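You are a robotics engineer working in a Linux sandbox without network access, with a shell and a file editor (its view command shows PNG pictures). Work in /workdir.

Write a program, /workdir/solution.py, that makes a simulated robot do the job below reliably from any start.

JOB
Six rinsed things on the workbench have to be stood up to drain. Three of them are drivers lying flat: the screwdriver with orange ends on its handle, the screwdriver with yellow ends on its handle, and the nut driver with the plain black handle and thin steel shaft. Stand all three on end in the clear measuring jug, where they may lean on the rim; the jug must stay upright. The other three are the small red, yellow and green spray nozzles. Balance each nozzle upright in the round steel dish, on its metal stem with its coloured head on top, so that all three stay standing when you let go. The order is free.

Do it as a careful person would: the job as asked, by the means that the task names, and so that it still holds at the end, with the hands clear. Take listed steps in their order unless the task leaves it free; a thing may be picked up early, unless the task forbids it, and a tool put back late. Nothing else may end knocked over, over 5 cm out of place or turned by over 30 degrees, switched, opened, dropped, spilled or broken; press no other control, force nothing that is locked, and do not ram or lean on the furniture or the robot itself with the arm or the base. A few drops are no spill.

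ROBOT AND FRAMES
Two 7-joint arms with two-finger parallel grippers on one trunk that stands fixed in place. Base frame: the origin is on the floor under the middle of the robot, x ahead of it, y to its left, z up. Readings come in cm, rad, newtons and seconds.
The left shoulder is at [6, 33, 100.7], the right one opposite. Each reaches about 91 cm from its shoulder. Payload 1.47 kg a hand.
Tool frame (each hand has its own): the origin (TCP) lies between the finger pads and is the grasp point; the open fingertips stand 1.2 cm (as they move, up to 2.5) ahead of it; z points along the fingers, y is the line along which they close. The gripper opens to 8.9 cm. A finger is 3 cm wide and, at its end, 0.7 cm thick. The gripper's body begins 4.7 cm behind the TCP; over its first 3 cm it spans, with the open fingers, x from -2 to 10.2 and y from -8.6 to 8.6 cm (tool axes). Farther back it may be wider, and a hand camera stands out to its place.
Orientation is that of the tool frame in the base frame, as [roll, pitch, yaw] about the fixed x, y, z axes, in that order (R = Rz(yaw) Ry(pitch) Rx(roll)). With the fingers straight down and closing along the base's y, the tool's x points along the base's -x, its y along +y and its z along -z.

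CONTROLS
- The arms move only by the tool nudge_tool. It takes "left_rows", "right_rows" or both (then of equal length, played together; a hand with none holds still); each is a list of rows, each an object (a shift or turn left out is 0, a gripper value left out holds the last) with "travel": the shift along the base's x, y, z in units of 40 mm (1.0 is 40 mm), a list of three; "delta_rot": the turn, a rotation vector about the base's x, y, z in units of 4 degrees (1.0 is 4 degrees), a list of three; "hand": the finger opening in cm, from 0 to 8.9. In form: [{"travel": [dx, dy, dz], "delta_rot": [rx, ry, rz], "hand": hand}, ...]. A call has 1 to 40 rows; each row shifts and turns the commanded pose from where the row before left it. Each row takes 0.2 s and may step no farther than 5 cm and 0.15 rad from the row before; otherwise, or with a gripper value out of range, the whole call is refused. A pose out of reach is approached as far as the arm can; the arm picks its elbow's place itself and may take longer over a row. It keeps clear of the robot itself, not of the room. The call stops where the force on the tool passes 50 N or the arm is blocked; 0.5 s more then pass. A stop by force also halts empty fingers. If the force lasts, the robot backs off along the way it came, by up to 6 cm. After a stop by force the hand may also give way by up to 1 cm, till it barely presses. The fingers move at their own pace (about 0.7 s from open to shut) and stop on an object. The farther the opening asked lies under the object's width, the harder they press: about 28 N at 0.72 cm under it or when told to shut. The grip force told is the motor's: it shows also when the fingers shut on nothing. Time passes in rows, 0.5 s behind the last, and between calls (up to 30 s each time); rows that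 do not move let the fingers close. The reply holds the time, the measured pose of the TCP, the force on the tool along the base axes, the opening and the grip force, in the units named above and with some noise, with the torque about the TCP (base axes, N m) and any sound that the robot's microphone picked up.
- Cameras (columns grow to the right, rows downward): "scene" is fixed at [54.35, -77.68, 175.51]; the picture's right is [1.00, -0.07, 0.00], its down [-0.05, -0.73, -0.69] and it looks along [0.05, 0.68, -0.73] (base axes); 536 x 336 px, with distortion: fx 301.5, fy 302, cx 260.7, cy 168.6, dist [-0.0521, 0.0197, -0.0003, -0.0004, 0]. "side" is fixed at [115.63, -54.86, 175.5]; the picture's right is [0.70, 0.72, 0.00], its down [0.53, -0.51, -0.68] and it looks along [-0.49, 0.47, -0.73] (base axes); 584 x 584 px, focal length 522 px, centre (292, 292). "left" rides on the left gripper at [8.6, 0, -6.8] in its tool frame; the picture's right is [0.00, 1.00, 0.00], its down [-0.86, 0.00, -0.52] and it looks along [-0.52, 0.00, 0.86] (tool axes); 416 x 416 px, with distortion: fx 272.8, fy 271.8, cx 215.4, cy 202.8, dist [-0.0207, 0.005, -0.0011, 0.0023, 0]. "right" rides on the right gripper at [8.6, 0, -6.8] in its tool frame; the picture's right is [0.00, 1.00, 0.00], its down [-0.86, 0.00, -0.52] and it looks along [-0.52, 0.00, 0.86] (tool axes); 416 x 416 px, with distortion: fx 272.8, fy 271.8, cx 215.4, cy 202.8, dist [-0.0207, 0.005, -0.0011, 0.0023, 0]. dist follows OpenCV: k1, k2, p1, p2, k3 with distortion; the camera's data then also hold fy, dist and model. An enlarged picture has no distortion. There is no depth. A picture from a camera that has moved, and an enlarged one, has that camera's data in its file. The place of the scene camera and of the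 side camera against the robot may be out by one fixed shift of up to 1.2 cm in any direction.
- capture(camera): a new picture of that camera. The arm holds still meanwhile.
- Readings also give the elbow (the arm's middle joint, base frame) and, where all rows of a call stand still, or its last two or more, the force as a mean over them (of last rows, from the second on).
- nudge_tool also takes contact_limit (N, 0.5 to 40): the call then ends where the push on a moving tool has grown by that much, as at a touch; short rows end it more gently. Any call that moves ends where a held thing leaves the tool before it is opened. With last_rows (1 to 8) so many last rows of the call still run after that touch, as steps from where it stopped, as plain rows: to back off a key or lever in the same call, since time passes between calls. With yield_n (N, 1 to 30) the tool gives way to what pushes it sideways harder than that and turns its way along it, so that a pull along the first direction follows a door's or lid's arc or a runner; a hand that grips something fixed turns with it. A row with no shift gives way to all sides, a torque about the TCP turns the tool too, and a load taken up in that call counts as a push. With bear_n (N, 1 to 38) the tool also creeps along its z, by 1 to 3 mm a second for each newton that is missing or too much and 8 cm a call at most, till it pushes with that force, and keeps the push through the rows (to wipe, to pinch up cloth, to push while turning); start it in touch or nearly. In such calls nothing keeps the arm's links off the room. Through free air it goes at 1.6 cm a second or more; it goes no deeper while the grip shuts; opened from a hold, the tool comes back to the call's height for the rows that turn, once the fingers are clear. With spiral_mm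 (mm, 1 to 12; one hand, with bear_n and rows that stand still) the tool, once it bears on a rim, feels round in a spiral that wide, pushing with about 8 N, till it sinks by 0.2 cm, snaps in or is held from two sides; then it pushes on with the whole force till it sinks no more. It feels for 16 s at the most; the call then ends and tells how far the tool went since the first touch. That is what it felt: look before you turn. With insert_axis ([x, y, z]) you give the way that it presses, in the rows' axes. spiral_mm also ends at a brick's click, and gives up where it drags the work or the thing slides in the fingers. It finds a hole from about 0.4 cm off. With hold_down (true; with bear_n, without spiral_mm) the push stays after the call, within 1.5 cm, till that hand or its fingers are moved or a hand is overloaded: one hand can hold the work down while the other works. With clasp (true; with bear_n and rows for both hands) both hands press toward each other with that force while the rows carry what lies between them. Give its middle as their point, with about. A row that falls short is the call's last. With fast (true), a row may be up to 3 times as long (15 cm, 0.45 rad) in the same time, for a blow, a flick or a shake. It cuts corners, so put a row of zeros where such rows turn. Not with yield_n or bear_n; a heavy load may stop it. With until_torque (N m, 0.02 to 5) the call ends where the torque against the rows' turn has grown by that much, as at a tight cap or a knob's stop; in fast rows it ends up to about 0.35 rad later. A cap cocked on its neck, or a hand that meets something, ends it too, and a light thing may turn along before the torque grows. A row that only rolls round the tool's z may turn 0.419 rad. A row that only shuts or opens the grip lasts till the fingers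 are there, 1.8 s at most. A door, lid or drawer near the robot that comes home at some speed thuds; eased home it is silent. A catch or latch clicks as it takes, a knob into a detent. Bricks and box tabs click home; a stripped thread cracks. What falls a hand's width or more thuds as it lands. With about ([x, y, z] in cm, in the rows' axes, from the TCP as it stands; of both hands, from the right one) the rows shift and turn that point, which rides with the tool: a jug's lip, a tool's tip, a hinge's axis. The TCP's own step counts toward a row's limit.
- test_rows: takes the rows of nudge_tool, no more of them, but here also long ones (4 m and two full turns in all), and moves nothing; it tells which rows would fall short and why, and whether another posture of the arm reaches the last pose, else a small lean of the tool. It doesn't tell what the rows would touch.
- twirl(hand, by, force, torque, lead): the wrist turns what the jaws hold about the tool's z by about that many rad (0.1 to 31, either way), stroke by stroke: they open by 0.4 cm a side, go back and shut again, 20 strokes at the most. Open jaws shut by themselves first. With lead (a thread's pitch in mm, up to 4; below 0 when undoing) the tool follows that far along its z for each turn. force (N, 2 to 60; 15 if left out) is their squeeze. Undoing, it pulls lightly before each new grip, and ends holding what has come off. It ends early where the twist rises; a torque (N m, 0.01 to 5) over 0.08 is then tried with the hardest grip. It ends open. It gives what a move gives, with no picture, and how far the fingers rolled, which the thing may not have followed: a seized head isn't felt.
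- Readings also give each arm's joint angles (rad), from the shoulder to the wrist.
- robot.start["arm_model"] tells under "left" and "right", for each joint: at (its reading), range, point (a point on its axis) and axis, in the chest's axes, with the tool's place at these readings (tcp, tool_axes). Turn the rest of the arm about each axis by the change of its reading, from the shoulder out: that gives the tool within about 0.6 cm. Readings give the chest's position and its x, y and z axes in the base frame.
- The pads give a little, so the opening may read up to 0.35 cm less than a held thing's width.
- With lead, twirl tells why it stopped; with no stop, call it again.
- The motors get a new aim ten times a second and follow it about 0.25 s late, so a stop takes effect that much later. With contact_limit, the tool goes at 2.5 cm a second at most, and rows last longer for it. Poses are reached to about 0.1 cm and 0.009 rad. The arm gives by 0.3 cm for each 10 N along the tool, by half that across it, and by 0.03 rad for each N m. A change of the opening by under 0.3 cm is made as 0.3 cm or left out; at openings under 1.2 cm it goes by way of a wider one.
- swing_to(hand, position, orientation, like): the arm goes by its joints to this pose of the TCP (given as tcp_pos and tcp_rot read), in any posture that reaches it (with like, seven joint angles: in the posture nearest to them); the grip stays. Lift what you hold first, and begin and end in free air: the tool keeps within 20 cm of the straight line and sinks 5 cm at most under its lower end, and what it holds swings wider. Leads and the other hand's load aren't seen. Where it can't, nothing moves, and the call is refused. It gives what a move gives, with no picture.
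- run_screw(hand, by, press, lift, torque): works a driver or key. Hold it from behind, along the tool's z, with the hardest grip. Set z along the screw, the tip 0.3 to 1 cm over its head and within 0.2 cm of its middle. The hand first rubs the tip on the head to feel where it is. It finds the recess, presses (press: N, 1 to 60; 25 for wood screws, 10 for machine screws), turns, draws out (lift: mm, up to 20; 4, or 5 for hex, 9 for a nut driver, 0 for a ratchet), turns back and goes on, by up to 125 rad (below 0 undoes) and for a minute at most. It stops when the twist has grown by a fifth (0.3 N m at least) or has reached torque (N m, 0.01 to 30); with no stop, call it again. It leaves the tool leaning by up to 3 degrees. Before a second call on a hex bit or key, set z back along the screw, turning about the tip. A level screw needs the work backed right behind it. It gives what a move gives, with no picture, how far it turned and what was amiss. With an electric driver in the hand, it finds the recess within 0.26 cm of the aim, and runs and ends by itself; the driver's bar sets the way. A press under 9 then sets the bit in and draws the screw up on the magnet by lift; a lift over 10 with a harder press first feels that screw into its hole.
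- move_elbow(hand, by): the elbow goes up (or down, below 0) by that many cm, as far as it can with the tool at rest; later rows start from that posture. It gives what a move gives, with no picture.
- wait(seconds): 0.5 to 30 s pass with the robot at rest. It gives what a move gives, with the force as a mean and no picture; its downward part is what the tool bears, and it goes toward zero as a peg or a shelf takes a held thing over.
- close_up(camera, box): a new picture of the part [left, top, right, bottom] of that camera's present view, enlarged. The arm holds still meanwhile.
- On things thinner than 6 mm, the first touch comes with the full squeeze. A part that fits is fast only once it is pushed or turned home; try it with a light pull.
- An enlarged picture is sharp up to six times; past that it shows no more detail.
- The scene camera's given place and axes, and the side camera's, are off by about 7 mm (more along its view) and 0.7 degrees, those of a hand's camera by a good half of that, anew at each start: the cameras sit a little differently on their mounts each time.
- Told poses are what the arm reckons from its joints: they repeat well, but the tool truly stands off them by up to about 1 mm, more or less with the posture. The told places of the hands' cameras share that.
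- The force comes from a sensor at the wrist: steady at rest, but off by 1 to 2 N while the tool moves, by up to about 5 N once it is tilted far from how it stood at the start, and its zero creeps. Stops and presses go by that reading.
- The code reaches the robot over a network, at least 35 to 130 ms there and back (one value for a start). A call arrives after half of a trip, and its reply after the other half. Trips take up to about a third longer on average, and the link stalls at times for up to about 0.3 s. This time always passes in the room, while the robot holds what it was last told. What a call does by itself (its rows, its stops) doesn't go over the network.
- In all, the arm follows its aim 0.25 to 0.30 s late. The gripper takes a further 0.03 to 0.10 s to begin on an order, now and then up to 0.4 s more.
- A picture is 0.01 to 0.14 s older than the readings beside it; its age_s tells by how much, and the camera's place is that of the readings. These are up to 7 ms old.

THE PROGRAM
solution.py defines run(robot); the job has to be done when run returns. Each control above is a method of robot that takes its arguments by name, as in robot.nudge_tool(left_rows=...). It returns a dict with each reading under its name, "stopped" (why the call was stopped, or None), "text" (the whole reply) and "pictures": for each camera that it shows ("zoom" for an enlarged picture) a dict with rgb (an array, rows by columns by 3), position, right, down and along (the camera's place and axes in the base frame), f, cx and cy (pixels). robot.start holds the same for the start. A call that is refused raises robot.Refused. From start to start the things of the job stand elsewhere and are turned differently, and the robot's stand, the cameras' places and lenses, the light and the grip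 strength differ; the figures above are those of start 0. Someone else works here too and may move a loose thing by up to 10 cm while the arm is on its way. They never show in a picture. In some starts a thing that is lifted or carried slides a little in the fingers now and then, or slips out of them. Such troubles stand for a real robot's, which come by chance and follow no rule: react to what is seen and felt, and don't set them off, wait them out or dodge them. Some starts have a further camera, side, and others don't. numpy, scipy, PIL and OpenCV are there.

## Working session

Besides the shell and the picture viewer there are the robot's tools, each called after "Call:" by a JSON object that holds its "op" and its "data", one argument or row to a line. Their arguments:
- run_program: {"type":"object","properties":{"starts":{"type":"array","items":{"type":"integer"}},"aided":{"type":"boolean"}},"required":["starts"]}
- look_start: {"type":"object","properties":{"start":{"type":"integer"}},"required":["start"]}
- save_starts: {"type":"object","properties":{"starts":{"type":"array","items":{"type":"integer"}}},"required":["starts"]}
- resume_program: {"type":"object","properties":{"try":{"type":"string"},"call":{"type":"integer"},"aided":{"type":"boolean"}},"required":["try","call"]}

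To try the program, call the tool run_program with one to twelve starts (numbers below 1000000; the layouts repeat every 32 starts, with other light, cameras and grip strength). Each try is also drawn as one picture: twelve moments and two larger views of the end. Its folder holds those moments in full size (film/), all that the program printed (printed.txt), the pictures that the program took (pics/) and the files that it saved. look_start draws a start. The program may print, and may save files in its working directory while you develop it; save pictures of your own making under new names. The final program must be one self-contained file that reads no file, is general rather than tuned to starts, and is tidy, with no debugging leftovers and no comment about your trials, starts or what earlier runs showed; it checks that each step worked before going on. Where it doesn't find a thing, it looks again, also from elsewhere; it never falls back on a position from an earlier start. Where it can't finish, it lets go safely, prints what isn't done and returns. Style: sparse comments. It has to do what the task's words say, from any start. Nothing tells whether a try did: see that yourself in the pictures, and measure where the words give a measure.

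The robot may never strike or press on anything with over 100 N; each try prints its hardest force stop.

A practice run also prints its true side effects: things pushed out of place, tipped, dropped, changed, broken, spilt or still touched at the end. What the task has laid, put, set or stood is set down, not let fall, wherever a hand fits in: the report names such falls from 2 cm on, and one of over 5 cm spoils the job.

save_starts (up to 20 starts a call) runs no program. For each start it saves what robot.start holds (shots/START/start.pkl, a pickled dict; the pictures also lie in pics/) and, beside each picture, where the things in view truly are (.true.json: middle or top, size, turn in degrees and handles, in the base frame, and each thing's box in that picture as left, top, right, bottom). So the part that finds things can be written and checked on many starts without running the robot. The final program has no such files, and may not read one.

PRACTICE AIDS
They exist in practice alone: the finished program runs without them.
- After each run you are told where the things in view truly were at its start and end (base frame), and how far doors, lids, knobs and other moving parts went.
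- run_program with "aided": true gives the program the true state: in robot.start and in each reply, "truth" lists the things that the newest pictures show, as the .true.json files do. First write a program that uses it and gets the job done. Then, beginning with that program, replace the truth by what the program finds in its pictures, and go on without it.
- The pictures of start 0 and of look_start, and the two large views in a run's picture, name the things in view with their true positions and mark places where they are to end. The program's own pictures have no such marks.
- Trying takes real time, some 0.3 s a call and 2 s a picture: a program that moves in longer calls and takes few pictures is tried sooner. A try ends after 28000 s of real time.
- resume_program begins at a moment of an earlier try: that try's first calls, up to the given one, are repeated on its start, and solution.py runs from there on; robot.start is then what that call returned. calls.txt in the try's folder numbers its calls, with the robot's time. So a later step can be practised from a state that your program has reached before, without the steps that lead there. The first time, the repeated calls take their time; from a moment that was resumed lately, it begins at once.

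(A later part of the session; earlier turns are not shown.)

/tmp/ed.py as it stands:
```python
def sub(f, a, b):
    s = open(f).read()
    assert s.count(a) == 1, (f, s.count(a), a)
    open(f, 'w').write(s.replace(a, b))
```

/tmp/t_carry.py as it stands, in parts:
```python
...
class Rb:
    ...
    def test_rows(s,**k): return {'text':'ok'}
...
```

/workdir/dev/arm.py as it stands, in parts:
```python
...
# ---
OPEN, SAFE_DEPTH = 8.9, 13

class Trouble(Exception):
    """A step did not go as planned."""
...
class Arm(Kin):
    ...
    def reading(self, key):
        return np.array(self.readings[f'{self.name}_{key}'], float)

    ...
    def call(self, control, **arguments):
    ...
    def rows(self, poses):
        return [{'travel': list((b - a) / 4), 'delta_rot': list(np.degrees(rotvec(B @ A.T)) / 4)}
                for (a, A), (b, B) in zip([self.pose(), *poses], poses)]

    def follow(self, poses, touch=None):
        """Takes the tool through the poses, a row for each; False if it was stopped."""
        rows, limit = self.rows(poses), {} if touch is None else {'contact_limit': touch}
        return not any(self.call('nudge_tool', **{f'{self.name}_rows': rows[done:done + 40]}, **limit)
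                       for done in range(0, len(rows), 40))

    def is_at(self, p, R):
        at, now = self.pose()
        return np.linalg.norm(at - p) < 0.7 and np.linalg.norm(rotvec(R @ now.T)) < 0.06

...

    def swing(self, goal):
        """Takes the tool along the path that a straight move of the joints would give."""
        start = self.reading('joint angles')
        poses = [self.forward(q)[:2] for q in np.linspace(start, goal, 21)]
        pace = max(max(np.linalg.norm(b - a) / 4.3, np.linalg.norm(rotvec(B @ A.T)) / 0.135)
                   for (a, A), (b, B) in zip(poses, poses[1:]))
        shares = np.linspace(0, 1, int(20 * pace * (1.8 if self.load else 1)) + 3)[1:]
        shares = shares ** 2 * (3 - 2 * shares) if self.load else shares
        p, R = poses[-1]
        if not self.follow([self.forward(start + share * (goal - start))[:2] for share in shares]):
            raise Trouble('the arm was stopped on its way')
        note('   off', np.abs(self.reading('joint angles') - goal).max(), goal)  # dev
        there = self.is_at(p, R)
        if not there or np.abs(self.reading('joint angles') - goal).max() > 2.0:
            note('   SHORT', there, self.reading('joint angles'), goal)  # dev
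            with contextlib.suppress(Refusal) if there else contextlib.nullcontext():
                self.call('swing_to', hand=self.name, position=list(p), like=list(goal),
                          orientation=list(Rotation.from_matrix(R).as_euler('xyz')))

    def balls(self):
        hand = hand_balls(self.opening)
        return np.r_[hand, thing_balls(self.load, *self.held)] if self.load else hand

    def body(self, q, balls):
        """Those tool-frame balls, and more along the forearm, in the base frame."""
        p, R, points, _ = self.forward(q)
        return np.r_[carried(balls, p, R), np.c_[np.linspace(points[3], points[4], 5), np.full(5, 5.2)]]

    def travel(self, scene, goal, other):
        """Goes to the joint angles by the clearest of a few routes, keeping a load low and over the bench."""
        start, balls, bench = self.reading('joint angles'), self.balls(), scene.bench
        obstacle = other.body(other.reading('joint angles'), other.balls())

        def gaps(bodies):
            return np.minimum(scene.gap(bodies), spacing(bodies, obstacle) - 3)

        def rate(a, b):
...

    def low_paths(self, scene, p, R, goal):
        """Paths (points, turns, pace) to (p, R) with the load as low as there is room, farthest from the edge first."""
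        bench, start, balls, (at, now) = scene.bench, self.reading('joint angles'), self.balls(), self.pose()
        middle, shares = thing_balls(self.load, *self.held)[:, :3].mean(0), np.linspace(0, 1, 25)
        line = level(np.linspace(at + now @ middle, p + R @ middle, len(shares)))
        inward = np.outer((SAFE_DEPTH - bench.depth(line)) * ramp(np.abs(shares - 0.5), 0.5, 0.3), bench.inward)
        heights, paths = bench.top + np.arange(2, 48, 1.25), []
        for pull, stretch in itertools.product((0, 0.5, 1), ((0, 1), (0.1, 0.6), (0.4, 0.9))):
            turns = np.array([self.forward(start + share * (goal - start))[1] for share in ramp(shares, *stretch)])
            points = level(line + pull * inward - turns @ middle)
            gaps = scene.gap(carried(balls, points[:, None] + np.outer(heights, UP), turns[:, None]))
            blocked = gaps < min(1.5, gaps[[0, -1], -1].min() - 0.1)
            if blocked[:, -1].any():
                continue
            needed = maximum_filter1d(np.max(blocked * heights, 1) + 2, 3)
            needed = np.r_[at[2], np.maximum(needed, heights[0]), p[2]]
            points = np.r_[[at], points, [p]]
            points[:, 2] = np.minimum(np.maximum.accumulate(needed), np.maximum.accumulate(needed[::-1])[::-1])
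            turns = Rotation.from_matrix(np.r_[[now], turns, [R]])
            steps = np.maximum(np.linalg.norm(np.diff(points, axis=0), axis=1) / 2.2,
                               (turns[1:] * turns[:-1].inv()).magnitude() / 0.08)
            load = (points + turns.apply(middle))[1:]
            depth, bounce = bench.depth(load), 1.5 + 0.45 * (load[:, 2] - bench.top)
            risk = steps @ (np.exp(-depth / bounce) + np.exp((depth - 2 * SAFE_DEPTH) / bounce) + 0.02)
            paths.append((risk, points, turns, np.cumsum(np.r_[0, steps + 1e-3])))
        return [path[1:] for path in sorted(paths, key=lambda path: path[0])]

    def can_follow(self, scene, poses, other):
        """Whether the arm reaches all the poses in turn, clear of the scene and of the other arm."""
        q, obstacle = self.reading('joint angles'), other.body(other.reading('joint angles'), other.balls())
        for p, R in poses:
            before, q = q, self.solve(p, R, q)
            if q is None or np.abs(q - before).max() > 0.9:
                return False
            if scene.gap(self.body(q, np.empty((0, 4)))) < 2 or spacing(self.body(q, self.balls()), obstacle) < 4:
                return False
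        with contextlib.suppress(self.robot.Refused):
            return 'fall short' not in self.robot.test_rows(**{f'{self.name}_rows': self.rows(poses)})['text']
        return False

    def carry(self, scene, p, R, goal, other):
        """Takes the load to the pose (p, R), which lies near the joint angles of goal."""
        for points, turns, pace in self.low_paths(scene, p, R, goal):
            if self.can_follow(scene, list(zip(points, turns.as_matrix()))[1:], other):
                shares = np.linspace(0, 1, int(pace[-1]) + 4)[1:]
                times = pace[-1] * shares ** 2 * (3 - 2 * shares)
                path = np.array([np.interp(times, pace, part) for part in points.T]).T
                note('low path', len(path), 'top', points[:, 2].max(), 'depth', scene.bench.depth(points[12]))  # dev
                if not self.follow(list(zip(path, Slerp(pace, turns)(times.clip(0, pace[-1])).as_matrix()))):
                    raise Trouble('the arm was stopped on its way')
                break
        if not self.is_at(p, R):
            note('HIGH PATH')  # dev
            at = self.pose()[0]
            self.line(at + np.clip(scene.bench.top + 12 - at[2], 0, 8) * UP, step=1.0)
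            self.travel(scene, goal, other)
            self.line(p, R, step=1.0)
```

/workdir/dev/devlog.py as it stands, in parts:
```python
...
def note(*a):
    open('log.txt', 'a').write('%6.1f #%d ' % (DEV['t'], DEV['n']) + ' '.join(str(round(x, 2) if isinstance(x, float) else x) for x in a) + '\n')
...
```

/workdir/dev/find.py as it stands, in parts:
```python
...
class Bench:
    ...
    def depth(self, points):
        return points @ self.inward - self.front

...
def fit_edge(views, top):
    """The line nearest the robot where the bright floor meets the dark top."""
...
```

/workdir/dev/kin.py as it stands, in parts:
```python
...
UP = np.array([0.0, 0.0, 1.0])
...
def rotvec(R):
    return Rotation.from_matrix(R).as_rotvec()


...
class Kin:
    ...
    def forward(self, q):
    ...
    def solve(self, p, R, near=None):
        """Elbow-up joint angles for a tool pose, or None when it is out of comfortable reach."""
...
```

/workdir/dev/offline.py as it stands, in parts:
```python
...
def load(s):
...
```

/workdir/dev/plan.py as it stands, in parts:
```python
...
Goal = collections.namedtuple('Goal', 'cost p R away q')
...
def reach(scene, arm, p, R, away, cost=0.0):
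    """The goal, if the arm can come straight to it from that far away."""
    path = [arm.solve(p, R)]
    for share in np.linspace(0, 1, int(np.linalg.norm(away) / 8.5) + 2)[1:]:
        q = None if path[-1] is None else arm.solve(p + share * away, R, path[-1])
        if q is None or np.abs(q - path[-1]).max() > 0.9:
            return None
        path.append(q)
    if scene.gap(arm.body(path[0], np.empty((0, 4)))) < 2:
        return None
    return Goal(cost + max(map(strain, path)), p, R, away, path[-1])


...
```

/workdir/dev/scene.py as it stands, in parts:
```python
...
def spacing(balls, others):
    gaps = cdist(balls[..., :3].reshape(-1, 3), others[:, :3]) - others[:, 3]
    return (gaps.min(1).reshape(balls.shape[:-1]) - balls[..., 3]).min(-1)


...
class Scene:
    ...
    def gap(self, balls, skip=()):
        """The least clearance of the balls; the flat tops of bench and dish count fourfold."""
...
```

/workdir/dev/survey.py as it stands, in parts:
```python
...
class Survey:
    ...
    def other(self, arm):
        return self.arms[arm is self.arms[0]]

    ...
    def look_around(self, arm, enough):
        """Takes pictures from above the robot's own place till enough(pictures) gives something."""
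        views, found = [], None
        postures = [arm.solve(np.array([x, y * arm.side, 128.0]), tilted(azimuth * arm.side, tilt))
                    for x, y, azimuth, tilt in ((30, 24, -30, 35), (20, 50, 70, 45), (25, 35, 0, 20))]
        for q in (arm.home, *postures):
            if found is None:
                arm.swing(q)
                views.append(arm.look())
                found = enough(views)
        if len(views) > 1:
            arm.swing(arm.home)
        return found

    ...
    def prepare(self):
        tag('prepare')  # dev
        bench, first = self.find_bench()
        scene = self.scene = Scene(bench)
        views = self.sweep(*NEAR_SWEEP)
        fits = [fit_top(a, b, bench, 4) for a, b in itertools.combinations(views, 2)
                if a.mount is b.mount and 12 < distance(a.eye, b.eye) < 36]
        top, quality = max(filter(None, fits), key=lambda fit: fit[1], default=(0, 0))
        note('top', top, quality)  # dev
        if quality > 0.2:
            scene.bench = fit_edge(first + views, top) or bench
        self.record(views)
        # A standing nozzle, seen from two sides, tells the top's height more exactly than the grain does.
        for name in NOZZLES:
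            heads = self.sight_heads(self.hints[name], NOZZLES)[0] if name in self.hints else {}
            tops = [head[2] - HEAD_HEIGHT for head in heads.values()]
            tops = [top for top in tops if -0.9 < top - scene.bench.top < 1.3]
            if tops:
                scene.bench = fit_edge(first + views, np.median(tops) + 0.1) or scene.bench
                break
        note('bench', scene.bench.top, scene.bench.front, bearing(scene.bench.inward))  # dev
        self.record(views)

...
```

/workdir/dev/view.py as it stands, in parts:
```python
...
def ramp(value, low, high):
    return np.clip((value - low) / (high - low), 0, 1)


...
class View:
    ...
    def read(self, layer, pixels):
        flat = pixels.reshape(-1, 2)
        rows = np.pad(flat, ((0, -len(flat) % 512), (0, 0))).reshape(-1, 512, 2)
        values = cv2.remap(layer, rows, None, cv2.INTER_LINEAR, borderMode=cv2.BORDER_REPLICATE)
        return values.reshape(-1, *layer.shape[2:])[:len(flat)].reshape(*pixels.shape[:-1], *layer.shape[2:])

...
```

```bash
cd /workdir; python - <<'E'
import pickle,glob,numpy as np
np.set_printoptions(precision=2,suppress=True,linewidth=200)
s=pickle.load(open(sorted(glob.glob('shots/*/start.pkl'))[0],'rb'))
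for h in ('left','right'):
    m=s['arm_model'][h]; print(np.array(m['range']).T)
E
for f in runs/01[6-9]*/log.txt runs/02[0-3]*/log.txt; do grep -A2 SHORT $f | grep -E 'SHORT|swing|POSTURE' | sed -E 's/ w [0-9.]+ g.*//; s/ +/ /g' | sed "s|^|$(echo $f | cut -d/ -f2 | cut -c1-3,10-) |" ; done | cut -c1-150 | grep -v '^023143'
```

```text
[[-3.05 -2.02 -3.05 -0.05 -3.05 -1.66 -3.05]
 [ 3.05  2.06  3.05  3.16  3.05  3.11  3.05]]
[[-3.05 -2.02 -3.05 -0.05 -3.05 -1.66 -3.05]
 [ 3.05  2.06  3.05  3.16  3.05  3.11  3.05]]
01734  341.7 #184 SHORT [ 0.25 -1.15 -1. 2.52 -0.57 1.29 -0.94] [-1.77 -0.65 0.6 2.5 0.72 1.41 -2.12] time: 341.7
018100  326.3 #132 SHORT [-0.01 -0.9 0.75 2.78 0.15 -0.41 0.43] [ 1.02 -0.77 -0.15 2.57 -2.04 0.54 2. ] time: 326.3
018104  328.6 #130 SHORT [ 0.35 -0.09 -0.54 2.21 -0.07 0.7 -3.06] [-1.81 0.54 1.77 2.16 -0.75 0.91 -2.59] time: 328.6
018104  669.1 #307 SHORT [-1.52 -0.45 1.56 1.31 0.41 1.46 0.15] [ 0.49 0.09 -0.01 1.33 -0.16 1.41 0.49] time: 669.1
01897  228.8 #87 SHORT [-0.02 -0.95 0.71 2.81 0.07 -0.39 0.49] [ 1. -0.82 -0.14 2.6 -2. 0.55 1.96] time: 228.8
01897  331.4 #133 SHORT [ 2.06 -1.49 -1.18 1.65 -0.17 1. -1.1 ] [-0.31 0.32 0.09 1.55 1.47 1.76 -1.88] time: 331.4
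019108  346.1 #145 SHORT [-0.76 -1.08 1.17 2.44 0. -0.33 0.94] [ 0.89 -0.33 -0.03 2.28 -2.06 0.81 2.17] time: 346.1
019108  454.6 #192 SHORT [ 1.7 -0.65 -1.1 2.12 -2.65 0.34 2.1 ] [ 0.4 -0.12 -0.03 2.39 -0.22 -0.69 0.17] time: 454.6
019108  475.3 #200 SHORT [ 1.44 0.59 -2.47 1.64 -2.13 -1.46 2.27] [-0.15 -0.79 -0.01 2.2 0.13 0.96 -0.19] time: 475.3
019112  195.2 #79 SHORT [-1.76 -0.54 1.69 1.15 0.52 1.52 0.13] [ 0.49 0.21 -0.01 1.17 -0.16 1.45 0.48] time: 195.2
019115  276.8 #108 SHORT [-0.04 -0.89 0.76 2.77 0.05 -0.43 0.51] [ 1.03 -0.74 -0.15 2.55 -2.07 0.53 2.03] time: 276.8
019115  377.6 #153 SHORT [ 2.17 -1.44 -1.23 1.57 -0.11 1.02 -1.16] [-0.25 0.38 0.11 1.48 1.46 1.72 -1.86] time: 377.6
019117  372.6 #154 SHORT [ 0.07 -1.02 0.73 2.85 0.41 -0.32 0.23] [ 0.45 -0.92 0.19 2.61 -1.94 0.22 2.11] time: 372.6
019117  474.0 #199 SHORT [ 1.42 -1.43 -1.07 2.57 -0.41 0.2 -0.65] [-0.15 -0.53 -0.04 2.45 1.65 1.24 -1.93] time: 474.0
019117  530.0 #224 SHORT [ 2.03 -1.23 -1.17 1.93 -0.26 0.38 -0.74] [-0.01 -0.04 0.04 1.82 1.63 1.21 -1.72] time: 530.0
021119  627.4 #281 SHORT True [ 2.1 0.93 -2.75 2.15 0.83 1.25 -0.7 ] [-0.15 -0.79 -0.01 2.2 0.13 0.96 -0.19]
021119  631.7 #282 r swing [ 43.95 -36.98 125.98]
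022102  306.7 #115 SHORT True [-1.9 -0.67 1.63 1.03 0.7 1.59 0.07] [ 0.47 0.31 -0.02 1.05 -0.15 1.47 0.45]
022102  310.2 #116 l swing [ 61.88 9.54 121.11]
022102  556.2 #253 SHORT True [-1.94 -0.56 1.84 1.03 0.51 1.54 0.14] [ 0.47 0.31 -0.02 1.05 -0.15 1.47 0.45]
022102  560.4 #254 l swing [ 61.8 9.5 121.14]
022125  494.9 #200 SHORT True [ 2.29 0.24 -2.06 1.74 0.13 1.18 0.23] [ 0.39 -0.1 -0. 1.74 -0.14 1.18 0.42]
022125  497.9 #201 r swing [ 55.33 -16.06 114.82]
022127  230.3 #84 SHORT True [-0.65 -0.93 1.18 2.41 0.06 -0.32 0.77] [ 0.93 -0.31 -0.05 2.23 -2.02 0.68 2.12]
022127  233.4 #85 r swing [ 47.89 3.57 121.47]
022127  324.8 #126 SHORT True [ 2.16 -1.46 -1.24 1.53 -0.12 0.87 -1.18] [-0.31 0.43 0.15 1.44 1.56 1.6 -1.86]
022127  328.4 #127 r swing [ 67.6 -19.88 121.94]
022128  237.1 #84 SHORT True [-0.79 -0.87 1.23 2.33 -0.09 -0.39 0.89] [ 0.87 -0.22 -0.06 2.14 -2.11 0.59 2.19]
022128  240.2 #85 r swing [ 50.77 4.48 121.34]
022128  388.2 #149 SHORT True [ 2.41 -1.16 -1.55 1.22 0.25 0.95 -1.37] [-0.21 0.61 0.25 1.15 1.43 1.44 -1.75]
022128  394.0 #150 r swing [ 72.11 -12.99 121.4 ]
022133  233.5 #85 SHORT True [-0.62 -0.96 1.17 2.43 0.1 -0.3 0.76] [ 0.95 -0.34 -0.04 2.26 -1.99 0.71 2.1 ]
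022133  237.3 #86 r swing [ 46.92 3.18 121.37]
022133  336.9 #128 SHORT True [ 2.12 -1.5 -1.21 1.6 -0.17 0.84 -1.13] [-0.31 0.38 0.13 1.51 1.57 1.61 -1.88]
022133  340.9 #129 r swing [ 66.45 -20.53 121.83]
02298  564.5 #246 SHORT True [ 0.52 -1.55 -1.01 2.47 -0.85 1.59 -0.65] [-1.63 -0.6 0.49 2.5 0.65 1.36 -2.06]
02298  567.6 #247 r swing [ 28.58 -55.45 97.85]
023129  375.7 #160 SHORT True [ 1.9 0.69 -2.03 1.75 0.67 1.36 -0.15] [ 0.38 -0.15 -0. 1.79 -0.14 1.18 0.41]
023129  378.8 #161 r swing [ 53.93 -16.92 115.07]
023136  319.2 #125 SHORT True [ 0.18 -0.07 -0.36 2.2 -0.06 0.72 -3.06] [-1.79 0.56 1.77 2.16 -0.78 0.92 -2.56]
023136  322.6 #126 l swing [55.7 42.44 97.12]
023136  421.6 #163 SHORT True [-1.66 0.72 1.94 1.78 0.28 0.55 -0.85] [-0.14 -0.07 -0.14 1.7 1.33 1.05 -1.37]
023136  424.8 #164 l swing [ 64.92 32.13 130.91]
023136  501.8 #191 SHORT True [-1.53 -0.46 1.56 1.31 0.42 1.47 0.15] [ 0.5 0.1 -0.01 1.32 -0.16 1.41 0.48]
023136  504.9 #192 l swing [ 56.89 10.13 121.08]
023136  525.9 #200 SHORT True [-0.78 -0.16 0.56 2.1 0.12 0.89 3.05] [ 1.44 0.63 -1.91 2.05 0.75 1.11 2.61]
023136  529.8 #201 l swing [ 55.28 42.71 103.09]
023136  741.4 #289 SHORT True [ 2.14 0.63 -2.27 2.25 0.62 1.03 -0.39] [ 0.08 -0.37 0. 2.29 -0.04 0.88 0.11]
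023136  744.9 #290 r swing [ 50.66 -29.85 105.01]
023142  379.3 #151 SHORT True [-2.3 0.23 2.51 1.85 1. 0.61 -1.13] [ 0.06 -0.17 0.04 1.83 1.2 0.73 -1.21]
023142  411.2 #162 SHORT True [-2.5 0.92 2.75 2.17 -0.57 1.08 0.34] [-0.15 -0.79 -0.01 2.2 0.13 0.96 -0.19]
023142  415.2 #163 l swing [ 44.01 37.01 126.02]
```

```bash
cd /workdir; cat runs/023_start136/printed.txt; grep -E 'TROUBLE|== (take|turn|carry)|TRUE|touch|held |SHORT|stopped in' runs/023_start136/log.txt | cut -c1-170 | sed -n '9,80p' | grep -v nozzle
```

```text
yellow screwdriver: it did not reach the bottom of the jug
All six things stand.
 125.5 #43 == take orange screwdriver [53.36 28.12 89.07] [ 0.29  0.02 -0.96] q [ 0.13 -0.17 -0.    2.31 -0.09  0.71 -2.89]
 137.5 #52 == carry orange screwdriver 0.51 [ 0.64 -0.61 -0.46] [ 0.24  0.07  0.07  1.7   0.91  0.5  -0.99]
 155.1 #61 held [-7.62  0.    4.54] [-0.95 -0.    0.32] was [-0.96 -0.    0.29] 0.8104689
 182.2 #67   l nudge [ 65.73   9.54 104.63] w 3.35 g 27.9 F [-0.8 -0.7  0.1] T [  1. -11.  14.] stopped in row 10 (left hand): the force on the tool changed by as much as
 183.3 #68 touch True [-0.11  0.01 -0.99]
 184.4 #69    TRUE cross screwdriver [65.2  9.2 96.5] 157.0 76
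 222.7 #84 == take nut driver [58.42 35.82 89.13] [ 0.41 -0.   -0.91] q [-0.57 -0.08  0.5   2.26  0.14  0.53  2.96]
 232.2 #90    TRUE nut driver [65.  35.9 87.5] 0.0 1
 234.4 #93 == carry nut driver 0.99 [ 0.97  0.01 -0.26] [ 0.75 -0.28 -0.04  1.96 -1.31  0.73  1.3 ]
 256.5 #103 held [-5.91  0.    4.65] [-0.9   0.    0.44] was [-0.91  0.    0.41] 0.8036634
 283.5 #108   l nudge [ 57.19   7.   104.07] w 3.29 g 27.8 F [-1.3 -0.5 -0.3] T [ -1. -12.   5.] stopped in row 37 (left hand): the force on the tool changed by as much a
 284.6 #109 touch True [-0.02 -0.15 -0.9 ]
 285.6 #110    TRUE nut driver [59.4  7.7 97.7] 42.0 97
 319.2 #125    TRUE flat screwdriver [63.  44.2 87.5] 7.0 0
 319.2 #125    SHORT True [ 0.18 -0.07 -0.36  2.2  -0.06  0.72 -3.06] [-1.79  0.56  1.77  2.16 -0.78  0.92 -2.56]
 328.3 #127 == take yellow screwdriver [55.72 42.43 89.07] [ 0.29  0.07 -0.96] q [-1.79  0.56  1.77  2.16 -0.78  0.92 -2.56]
 338.2 #133    TRUE flat screwdriver [63.  44.3 87.5] 15.0 0
 340.5 #136 == carry yellow screwdriver 1.05 [ 0.46 -0.88 -0.11] [-0.15 -0.11  0.01  1.84  1.52  1.22 -1.64]
 359.9 #146 held [-7.02  0.    4.36] [-0.94 -0.    0.35] was [-0.96 -0.    0.29] 0.6410842
 383.0 #149    TRUE cross screwdriver [62.6 11.2 95.1] -86.0 113
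 383.0 #149    TRUE measuring jug [63.3  9.2 93.2] -48.0 0
 383.0 #149    TRUE nut driver [59.3 12.9 97.2] -69.0 96
 389.3 #150   l nudge [ 61.02  18.61 120.27] w 3.32 g 27.7 F [-1.1 -1.2  0.6] T [ 0. -6. 26.] stopped in row 28 (left hand): the force on the tool changed by as much as w
 391.9 #151 == carry yellow screwdriver 0.94 [ 0.45 -0.88 -0.16] [-0.14 -0.1   0.01  1.79  1.44  1.22 -1.57]
 405.4 #160 held [-6.43  0.    3.98] [-0.93 -0.    0.38] was [-0.94 -0.    0.35] 0.67914253
 421.6 #163    SHORT True [-1.66  0.72  1.94  1.78  0.28  0.55 -0.85] [-0.14 -0.07 -0.14  1.7   1.33  1.05 -1.37]
 432.8 #166   l nudge [ 60.82  17.91 120.48] w 3.19 g 27.8 F [-1.  -0.6  0.5] T [ 1. -8. 21.] stopped in row 26 (left hand): the force on the tool changed by as much as w
 435.2 #167 == carry yellow screwdriver 3.14 [ 0.7  -0.68 -0.23] [ 0.03 -0.27  0.04  1.97  1.37  0.71 -1.35]
 445.5 #176 held [-6.39  0.    3.43] [-0.92 -0.    0.38] was [-0.93 -0.    0.38] 0.6398696
 457.5 #178    TRUE cross screwdriver [62.5 11.2 95.1] -85.0 112
 463.3 #179   l nudge [ 65.15  14.61 106.44] w 3.16 g 27.8 F [-1.3 -0.6 -0.7] T [ 5. -4. 19.] stopped in row 26 (left hand): the force on the tool changed by as much as w
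 463.3 #179    TRUE cross screwdriver [62.5 11.3 95.1] -84.0 112
 463.3 #179    TRUE nut driver [59.5 12.  96.8] -69.0 98
 468.6 #180    TRUE measuring jug [63.3  9.3 93.2] -47.0 0
 468.6 #180 TROUBLE yellow screwdriver it did not reach the bottom of the jug
 486.7 #185   l nudge [55.75 42.53 89.99] w 3.16 g 27.2 F [-1.6 -0.7 -0.1] T [  9. -25.   0.] stopped in row 7 (left hand): the force on the tool changed by as much as wa
 487.8 #186 touch True [0.04 0.04 1.01]
 488.8 #187    TRUE flat screwdriver [62.5 44.4 87.5] 11.0 0
 501.8 #191    SHORT True [-1.53 -0.46  1.56  1.31  0.42  1.47  0.15] [ 0.5   0.1  -0.01  1.32 -0.16  1.41  0.48]
 525.9 #200    SHORT True [-0.78 -0.16  0.56  2.1   0.12  0.89  3.05] [ 1.44  0.63 -1.91  2.05  0.75  1.11  2.61]
 536.3 #203 == take yellow screwdriver [55.3  42.73 89.07] [ 0.29  0.06 -0.96] q [ 1.44  0.54 -1.79  2.18  0.74  0.9   2.62]
 545.7 #209    TRUE flat screwdriver [62.6 44.4 87.5] 12.0 2
 548.0 #212 == carry yellow screwdriver 2.75 [ 0.84  0.32 -0.43] [ 0.69  0.31 -0.08  1.18 -0.99  1.09  1.07]
 570.7 #222 held [-7.03  0.    4.26] [-0.93 -0.    0.37] was [-0.96 -0.    0.3 ] 0.7865069
 590.2 #225   l nudge [ 66.43   7.86 107.8 ] w 3.35 g 28.1 F [-2.7 -0.1 -1.2] T [ 9. -9.  1.] stopped in row 25 (left hand): the force on the tool changed by as much as w
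 590.2 #225    TRUE measuring jug [63.3  9.2 93.3] -47.0 0
 595.6 #226 == carry yellow screwdriver 2.75 [ 0.81  0.32 -0.5 ] [ 0.68  0.39 -0.08  1.01 -0.87  1.18  0.96]
 606.3 #235 held [-6.54  0.    3.99] [-0.93  0.    0.36] was [-0.93 -0.    0.37] 0.7611309
 630.4 #240   l nudge [ 64.21   6.52 105.21] w 3.35 g 28.4 F [-1.7  0.2 -0.3] T [  4. -14.   6.] stopped in row 9 (left hand): the force on the tool changed by as much as
 631.5 #241 touch True [0.04 0.09 0.36]
 632.6 #242    TRUE flat screwdriver [64.3  7.8 97. ] 137.0 80
 715.6 #274   r nudge [ 63.23 -17.39  90.85] w 2.11 g 28.1 F [ 0.4 -0.4  0.8] T [4. 4. 5.] stopped in row 25 (right hand): the force on the tool changed by as much as was
 716.8 #275 touch True [ 0.   -0.01  0.1 ]
 741.4 #289    SHORT True [ 2.14  0.63 -2.27  2.25  0.62  1.03 -0.39] [ 0.08 -0.37  0.    2.29 -0.04  0.88  0.11]
 779.9 #309   r nudge [ 61.57 -11.95  90.79] w 2.11 g 28.0 F [-0.1 -1.   0.7] T [18.  1.  4.] stopped in row 24 (right hand): the force on the tool changed by as much as 
 781.0 #310 touch True [-0.    0.03  0.07]
 835.1 #343   r nudge [ 66.28 -13.31  90.65] w 2.2 g 28.2 F [ 0.3 -1.2  1. ] T [18.  6.  8.] stopped in row 28 (right hand): the force on the tool changed by as much as w
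 836.3 #344 touch True [ 0.03  0.04 -0.07]
```

```bash
cd /workdir; sed -n '/#146 held/,/#151 == carry/p;/#160 held/,/#167 == carry/p' runs/023_start136/log.txt | cut -c1-170; grep -E '#(7[0-9]|11[0-9]) stands|TRUE meas' runs/023_start136/log.txt | head; grep -nE 'route [2-9]' runs/02[1-3]*/log.txt -B3 | grep -A3 ' held ' | grep route | cut -c1-100
```

```text
 359.9 #146 held [-7.02  0.    4.36] [-0.94 -0.    0.35] was [-0.96 -0.    0.29] 0.6410842
 359.9 #146 jug [ 73.61 -20.43 335.35] 0.29389212 0.4151241
 359.9 #146 route 3 4.8
 366.4 #147   l nudge [ 64.93  32.57 130.72] w 3.32 g 27.6 F [-1.5 -0.8 -0.9] T [ 2. -3. 24.]  
 366.4 #147    HELD flat screwdriver [-6.79  0.12  3.58] tilt 101
 366.4 #147    off 0.03 [-1.42  0.95  1.84  1.57  0.29  0.85 -1.11]
 374.3 #148   l nudge [ 64.92  32.8  131.32] w 3.32 g 28.1 F [-1.3 -1.  -1.1] T [ 1. -4. 23.]  
 374.3 #148    HELD flat screwdriver [-6.77  0.16  3.5 ] tilt 98
 374.3 #148    off 1.91 [-0.3   0.18 -0.13  1.41  1.43  1.53 -1.52]
 383.0 #149   l nudge [ 60.78  19.9  129.39] w 3.32 g 28.5 F [-1.3 -0.8 -0.9] T [ 2. -3. 22.]  
 383.0 #149    TRUE cross screwdriver [62.6 11.2 95.1] -86.0 113
 383.0 #149    TRUE measuring jug [63.3  9.2 93.2] -48.0 0
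 383.0 #149    HELD flat screwdriver [-6.83  0.15  3.54] tilt 98
 383.0 #149    TRUE nut driver [59.3 12.9 97.2] -69.0 96
 383.0 #149    off 1.98 [-0.14 -0.1   0.01  1.79  1.44  1.22 -1.57]
 389.3 #150   l nudge [ 61.02  18.61 120.27] w 3.32 g 27.7 F [-1.1 -1.2  0.6] T [ 0. -6. 26.] stopped in row 28 (left hand): the force on the tool changed by as much as w
 389.3 #150    HELD flat screwdriver [-6.8   0.11  3.56] tilt 98
 391.9 #151   l nudge [ 60.71  19.76 129.35] w 3.32 g 27.3 F [-1.3 -0.1 -1.1] T [-2. -4. 16.]  
 391.9 #151    HELD flat screwdriver [-6.77  0.08  3.55] tilt 98
 391.9 #151 == carry yellow screwdriver 0.94 [ 0.45 -0.88 -0.16] [-0.14 -0.1   0.01  1.79  1.44  1.22 -1.57]
 405.4 #160 held [-6.43  0.    3.98] [-0.93 -0.    0.38] was [-0.94 -0.    0.35] 0.67914253
 405.4 #160 jug [ 61.97   9.97 314.02] 0.51362896 0.512877
 405.4 #160 route 3 5.0
 411.3 #161   l nudge [ 64.91  32.77 131.33] w 3.19 g 27.7 F [-1.3 -0.8 -0.9] T [ 2. -3. 22.]  
 411.3 #161    HELD flat screwdriver [-6.76  0.09  3.54] tilt 98
 411.3 #161    off 0.04 [-1.4   0.94  1.83  1.5   0.22  0.92 -1.05]
 420.7 #162   l nudge [ 64.94  32.17 130.81] w 3.19 g 27.3 F [-1.2 -0.6 -1.3] T [-1. -7. 18.]  
 420.7 #162    HELD flat screwdriver [-6.83  0.01  3.54] tilt 95
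 421.6 #163   l nudge [ 64.96  32.15 130.88] w 3.19 g 27.8 F [-1.3 -0.8 -1.1] T [ 2. -5. 21.]  
 421.6 #163    HELD flat screwdriver [-6.81  0.    3.5 ] tilt 95
 421.6 #163    off 2.08 [-0.14 -0.07 -0.14  1.7   1.33  1.05 -1.37]
 421.6 #163    SHORT True [-1.66  0.72  1.94  1.78  0.28  0.55 -0.85] [-0.14 -0.07 -0.14  1.7   1.33  1.05 -1.37]
 424.8 #164   l swing [ 64.92  32.13 130.91] w 3.19 g 27.9 F [-1.3 -0.4 -0.3] T [ 8.  3. 19.]  
 424.8 #164    HELD flat screwdriver [-6.85  0.02  3.48] tilt 95
 426.9 #165   l nudge [ 60.56  19.06 128.86] w 3.19 g 27.4 F [-1.1 -0.7 -0.9] T [ 3. -3. 18.]  
 426.9 #165    HELD flat screwdriver [-6.78  0.04  3.6 ] tilt 95
 426.9 #165    off 0.07 [ 0.03 -0.27  0.04  1.97  1.37  0.71 -1.35]
 432.8 #166   l nudge [ 60.82  17.91 120.48] w 3.19 g 27.8 F [-1.  -0.6  0.5] T [ 1. -8. 21.] stopped in row 26 (left hand): the force on the tool changed by as much as w
 432.8 #166    HELD flat screwdriver [-6.82  0.05  3.52] tilt 95
 435.2 #167   l nudge [ 60.58  19.06 128.96] w 3.16 g 27.8 F [-1.1 -0.5 -0.9] T [ 1. -3. 16.]  
 435.2 #167    HELD flat screwdriver [-6.77 -0.05  3.16] tilt 95
 435.2 #167 == carry yellow screwdriver 3.14 [ 0.7  -0.68 -0.23] [ 0.03 -0.27  0.04  1.97  1.37  0.71 -1.35]
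   5.7 #1    TRUE measuring jug [63.4  9.2 93.2] -49.0 0
 201.0 #78 stands orange screwdriver [65.94  8.79 96.79] 0.8505945 True
 201.0 #78 stands yellow screwdriver [66.62  9.02 97.43] 0.29743618 False
 201.0 #78 stands nut driver [59.45 13.36 97.42] 0.41 False
 301.2 #119 stands orange screwdriver [65.92  8.82 96.78] 0.859258 True
 301.2 #119 stands yellow screwdriver [66.59  9.05 97.41] 0.30293724 False
 301.2 #119 stands nut driver [59.8   7.4  98.05] 0.92 True
 383.0 #149    TRUE measuring jug [63.3  9.2 93.2] -48.0 0
 468.6 #180    TRUE measuring jug [63.3  9.3 93.2] -47.0 0
 590.2 #225    TRUE measuring jug [63.3  9.2 93.3] -47.0 0
runs/021_start109/log.txt:111: 164.9 #62 route 2 2.4
runs/021_start109/log.txt:195: 258.2 #104 route 2 4.9
runs/021_start120/log.txt:226: 280.1 #115 route 2 3.3
runs/022_start102/log.txt:182: 257.8 #101 route 2 4.1
runs/022_start123/log.txt:116: 172.3 #63 route 2 4.3
runs/022_start123/log.txt:196: 269.9 #105 route 3 10.6
runs/022_start124/log.txt:113: 164.3 #61 route 2 2.4
runs/022_start125/log.txt:194: 263.9 #103 route 2 4.1
runs/022_start126/log.txt:109: 162.8 #61 route 2 2.0
runs/022_start126/log.txt:188: 262.4 #103 route 3 6.4
runs/022_start127/log.txt:112: 165.6 #61 route 2 2.0
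runs/022_start133/log.txt:113: 166.8 #61 route 2 2.1
runs/022_start99/log.txt:108: 171.4 #61 route 2 2.6
runs/023_start136/log.txt:270: 359.9 #146 route 3 4.8
runs/023_start136/log.txt:305: 405.4 #160 route 3 5.0
runs/023_start139/log.txt:160: 198.4 #93 route 2 2.1
runs/023_start139/log.txt:320: 405.8 #177 route 2 5.6
runs/023_start141/log.txt:112: 159.2 #62 route 2 2.8
runs/023_start141/log.txt:194: 264.4 #105 route 3 5.3
runs/023_start142/log.txt:194: 247.0 #105 route 3 8.2
runs/023_start143/log.txt:406: 520.9 #223 route 3 6.5
runs/023_start143/log.txt:476: 603.5 #245 route 2 5.6
runs/023_start143/log.txt:510: 638.7 #258 route 2 4.3
```

```bash
cd /workdir/dev; cp arm.py /tmp/arm_023.py; cp plan.py /tmp/plan_023.py; python - <<'E'
import sys; sys.path.insert(0,'/tmp')
from ed import sub
s=open('arm.py').read()
a=s.index("    def swing(self, goal):"); b=s.index("    def balls(self):")
s=s[:a]+'''    def postures(self, goal):
        """Joint angles to plan from as (cost, angles): the present ones, and others that give the same pose."""
        actual, pose = self.reading('joint angles'), self.pose()
        others = [q for q in (self.solve(*pose), self.solve(*pose, goal)) if q is not None]
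        return [(0, actual)] + [(2, q) for q in others if np.abs(q - actual).max() > 1.0]

    def reaches(self, poses):
        with contextlib.suppress(self.robot.Refused):
            return 'fall short' not in self.robot.test_rows(**{f'{self.name}_rows': self.rows(poses)})['text']
        return False

    def can_swing(self, start, goal):
        """The arm picks its own posture, so a swing planned from another one has to be tested."""
        return (np.abs(self.reading('joint angles') - start).max() < 1.0
                or self.reaches([self.forward(q)[:2] for q in np.linspace(start, goal, 30)[1:]]))

    def swing(self, start, goal):
        """Takes the tool along the path that a straight move of the joints would give."""
        poses = [self.forward(q)[:2] for q in np.linspace(start, goal, 21)]
        pace = max(max(np.linalg.norm(b - a) / 4.3, np.linalg.norm(rotvec(B @ A.T)) / 0.135)
                   for (a, A), (b, B) in zip(poses, poses[1:]))
        shares = np.linspace(0, 1, int(20 * pace * (1.8 if self.load else 1)) + 3)[1:]
        shares = shares ** 2 * (3 - 2 * shares) if self.load else shares
        if not self.follow([self.forward(start + share * (goal - start))[:2] for share in shares]):
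            raise Trouble('the arm was stopped on its way')
        note('   off', np.abs(self.reading('joint angles') - goal).max(), goal)  # dev
        if not self.is_at(*poses[-1]):
            note('   SHORT', self.reading('joint angles'), goal)  # dev
            self.take_posture(goal)

    def take_posture(self, q):
        p, R = self.forward(q)[:2]
        self.call('swing_to', hand=self.name, position=list(p), like=list(q),
                  orientation=list(Rotation.from_matrix(R).as_euler('xyz')))

'''+s[b:]
a=s.index("    def travel(self, scene, goal, other):"); b=s.index("    def low_paths(")
s=s[:a]+'''    def room(self, scene, start, goal, other):
        """The fingers' places, and the clearance from the scene and the other arm, on a straight move of the joints."""
        balls, count = self.balls(), int(np.abs(goal - start).max() / 0.06) + 2
        bodies = np.array([self.body(q, balls) for q in np.linspace(start, goal, count)])
        obstacle = other.body(other.reading('joint angles'), other.balls())
        return bodies[:, 0, :3], np.minimum(scene.gap(bodies), spacing(bodies, obstacle) - 3)

    def route(self, scene, start, goal, other):
        """The clearest of a few routes as (cost, postures); it keeps a load low and over the bench."""
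        bench = scene.bench
        least = min(1.0, self.room(scene, start, goal, other)[1][[0, -1]].min() - 0.3)

        def rate(a, b):
            fingers, room = self.room(scene, a, b, other)
            cost = 0.3 + np.abs(b - a).max() + np.sum(ramp(room, 5, -5) ** 2) + BLOCKED * (room.min() < least)
            risk = 0.2 * ramp(bench.depth(fingers), 7, -3) + 0.05 * ramp(fingers[:, 2] - bench.top, 10, 60)
            return cost + risk.sum() * bool(self.load)

        def beside(q):
            p, R = self.forward(q)[:2]
            inward = np.clip(12 - bench.depth(p), -6, 6 * bool(self.load)) * bench.inward
            shifts = [rise * UP + pull * inward for rise in (6, 13, 22) for pull in (0, 1)]
            shifts += [rise * UP + inward + way * bench.across for rise in (2, 12) for way in (13, -13)]
            options = [self.solve(p + shift, R, q) for shift in shifts]
            return [option for option in options if option is not None]

        best = rate(start, goal), [start, goal]
        if best[0] > 0.8 + np.abs(goal - start).max():
            outs = [(0, [start])] + [(rate(start, q), [start, q]) for q in beside(start) + [self.home]]
            ins = [(0, [goal])] + [(rate(q, goal), [q, goal]) for q in beside(goal)]
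            for (first, out), (last, into) in itertools.product(outs, ins):
                if first + last + np.abs(into[0] - out[-1]).max() < best[0]:
                    best = min(best, (first + last + rate(out[-1], into[0]), out + into), key=lambda route: route[0])
        return best

    def travel(self, scene, goal, other):
        """Takes the tool to the pose of these joint angles, and the arm into that posture where there is room."""
        for _ in range(3):
            least, way = BLOCKED, []
            for extra, start in self.postures(goal):
                cost, route = self.route(scene, start, goal, other) if extra < least else (BLOCKED, [])
                note('route', extra, len(route) - 1, round(cost, 1))  # dev
                if cost + extra < least and self.can_swing(*route[:2]):
                    least, way = cost + extra, route
            for a, b in zip(way, way[1:]):
                if not self.can_swing(a, b):
                    note('   REPLAN', self.reading('joint angles'), a)  # dev
                    break
                self.swing(a, b)
                now = self.reading('joint angles')
                if np.abs(now - b).max() > 2.0:  # dev
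                    note('   OTHER', now, b, self.room(scene, now, b, other)[1].min())  # dev
                if np.abs(now - b).max() > 2.0 and self.room(scene, now, b, other)[1].min() > 2.5:
                    with contextlib.suppress(Refusal):
                        self.take_posture(b)
                if b is goal:
                    return
        raise Trouble('there is no clear way')

'''+s[b:]
open('arm.py','w').write(s)
sub('arm.py',"OPEN, SAFE_DEPTH = 8.9, 13","OPEN, SAFE_DEPTH, BLOCKED = 8.9, 13, 100")
sub('arm.py','''    def low_paths(self, scene, p, R, goal):
        """Paths (points, turns, pace) to (p, R) with the load as low as there is room, farthest from the edge first."""
        bench, start, balls, (at, now) = scene.bench, self.reading('joint angles'), self.balls(), self.pose()
''','''    def low_paths(self, scene, p, R, start, goal):
        """Paths (points, turns, pace) to (p, R) with the load as low as there is room, farthest from the edge first."""
        bench, balls, (at, now) = scene.bench, self.balls(), self.pose()
''')
sub('arm.py','''    def can_follow(self, scene, poses, other):
        """Whether the arm reaches all the poses in turn, clear of the scene and of the other arm."""
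        q, obstacle = self.reading('joint angles'), other.body(other.reading('joint angles'), other.balls())
''','''    def can_follow(self, scene, q, poses, other):
        """Whether the arm reaches all the poses in turn from posture q, clear of the scene and of the other arm."""
        obstacle = other.body(other.reading('joint angles'), other.balls())
''')
sub('arm.py','''        with contextlib.suppress(self.robot.Refused):
            return 'fall short' not in self.robot.test_rows(**{f'{self.name}_rows': self.rows(poses)})['text']
        return False

    def carry(''','''        return self.reaches(poses)

    def carry(''')
sub('arm.py','''        for points, turns, pace in self.low_paths(scene, p, R, goal):
            if self.can_follow(scene, list(zip(points, turns.as_matrix()))[1:], other):
''','''        _, start = min(self.postures(goal), key=lambda posture: posture[0] / 2 + np.abs(posture[1] - goal).max())
        for points, turns, pace in self.low_paths(scene, p, R, start, goal):
            if self.can_follow(scene, start, list(zip(points, turns.as_matrix()))[1:], other):
''')
sub('survey.py',"                arm.swing(q)\n","                arm.swing(arm.reading('joint angles'), q)\n")
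sub('survey.py',"            arm.swing(arm.home)\n","            arm.swing(arm.reading('joint angles'), arm.home)\n")
sub('survey.py','''        top, quality = max(filter(None, fits), key=lambda fit: fit[1], default=(0, 0))
        note('top', top, quality)  # dev
        if quality > 0.2:
            scene.bench = fit_edge(first + views, top) or bench
''','''        # Things that lie on the top can only make it seem higher.
        tops = [top for top, quality in filter(None, fits) if quality > 0.23]
        note('top', min(tops, default=0), fits)  # dev
        if tops:
            scene.bench = fit_edge(first + views, min(tops)) or bench
''')
sub('survey.py',"if -0.9 < top - scene.bench.top < 1.3]","if -1.1 < top - scene.bench.top < 1.3]")
sub('plan.py','''    """The goal, if the arm can come straight to it from that far away."""
    path = [arm.solve(p, R)]
''','''    """The goal, if the arm can come straight to it from that far away; with a load it rather keeps its posture."""
    now = arm.reading('joint angles')
    kept = arm.solve(p, R, now) if arm.load else None
    path = [arm.solve(p, R) if kept is None else kept]
''')
sub('plan.py',"    return Goal(cost + max(map(strain, path)), p, R, away, path[-1])",
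"    effort = 1.5 * np.abs(path[-1] - now).max() if arm.load else max(map(strain, path))\n    return Goal(cost + effort, p, R, away, path[-1])")
E
cat offline.py; grep -n "swing\|low_paths\|can_follow" /tmp/t_carry.py /tmp/t_same.py | head
```

```text
import sys,pickle,json,glob,time,builtins
from job import *
import job,arm,survey,plan
np.set_printoptions(precision=2, suppress=True, linewidth=170)
for m in (job,arm,survey,plan):
    m.note=lambda *a:None; m.tag=lambda *a:None
NAMES={'cross screwdriver':'orange screwdriver','flat screwdriver':'yellow screwdriver','nut driver':'nut driver'}
class Fake:
    def __init__(s,start): s.start=start
def load(s):
    d=pickle.load(open(f'/workdir/shots/{s}/start.pkl','rb'))
    T={}
    for f in glob.glob(f'/workdir/shots/{s}/pics/*.true.json'):
        for t in json.load(open(f)) if isinstance(json.load(open(f)),list) else json.load(open(f))['things']: T[(t['name'],tuple(t['centre']))]=t
    J=Job(Fake(d)); 
    facing=-45 if s==2 else 0
    inward=heading(facing)
    nz=iter(NOZZLES); things={}
    for t in T.values():
        c=np.array(t['centre'])
        if t['name'] in NAMES:
            n=NAMES[t['name']]; ax=heading(t['yaw']); things[n]=(np.r_[c[:2],87.55]-ax*(DRIVERS[n][1]-DRIVERS[n][0])/2,ax)
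        elif 'nozzle' in t['name']: things[next(nz)]=(np.r_[c[:2],88.52],-UP)
        elif 'jug' in t['name']: jug=np.r_[c[:2]-1.45*heading(t['yaw'])[:2],t['yaw']]
        else: dish=c[:2]
    fronts={}
    for ss,dd in FR.items(): pass
    J.scene=Scene(Bench(86,facing,FR.get(s,58))); J.scene.jug=jug; J.scene.dish=dish; J.scene.things=things
    J.hints={'jug':np.r_[jug[:2],100.5],'dish':np.r_[dish,87.4]}
    return J
FR={0:63,1:53,4:53,8:53,9:53,11:63,14:53,15:53,19:53,21:53,26:63,29:53}
if __name__=='__main__':
  for s in map(int,sys.argv[1:]) if sys.argv[1:] else range(32):
    J=load(s); t0=time.time(); sc=J.scene
    c,left=J.order(list(DRIVERS))
    print('==',s,'%.0fs'%(time.time()-t0),end='')
    for name in left:
        pl=J.plan(name,HARD)
        if pl is None: print('  ',name[:3],'NO PLAN',end=''); sc.things.pop(name); continue
        c,a,g,pk,goal=pl
        held=in_tool(sc.things[name],g.p,g.R)
        w=J.other(a)
        busy=np.concatenate([a.body(q,a.balls()) for q in np.linspace(pk.q,goal.q,5)])
        q=watch_goal(sc,w,np.r_[busy,carried(a.balls(),goal.p,goal.R)],goal.R)
        eye=None if q is None else (lambda p,R:p+R@LENS)(*w.forward(q)[:2])
        sc.things[name]=in_base(held,goal.p,goal.R); J.done.add(name)
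        print('  ',name[:3],a.name[0],'%.1f p%.0f r%.0f o%.1f'%(pk.cost,np.degrees(np.arcsin(held[1][2])),np.degrees(np.arcsin(g.R[2,1])),g.opening),'| %.1f l%.0f J%s'%(goal.cost,bearing(goal.away),goal.q[4:].round(1)),'NOWATCH' if q is None else '',end='')
    out=[]
    for name in NOZZLES:
        pl=J.plan(name)
        if pl is None: out.append('NO PLAN'); continue
        c,a,g,pk,goal=pl
        sc.things[name]=in_base(in_tool(sc.things[name],g.p,g.R),goal.p,goal.R); J.done.add(name)
        out.append('%s %.1f %.1f'%(a.name[0],pk.cost,goal.cost))
    print(' N',*out,'%.0fs'%(time.time()-t0),flush=True)
/tmp/t_carry.py:21:        t0=time.time(); P=a.low_paths(sc,goal.p+away,goal.R,goal.q)
/tmp/t_carry.py:22:        k=next((k for k,(pt,tu,pa) in enumerate(P) if a.can_follow(sc,list(zip(pt,tu.as_matrix()))[1:],w)),None)
```

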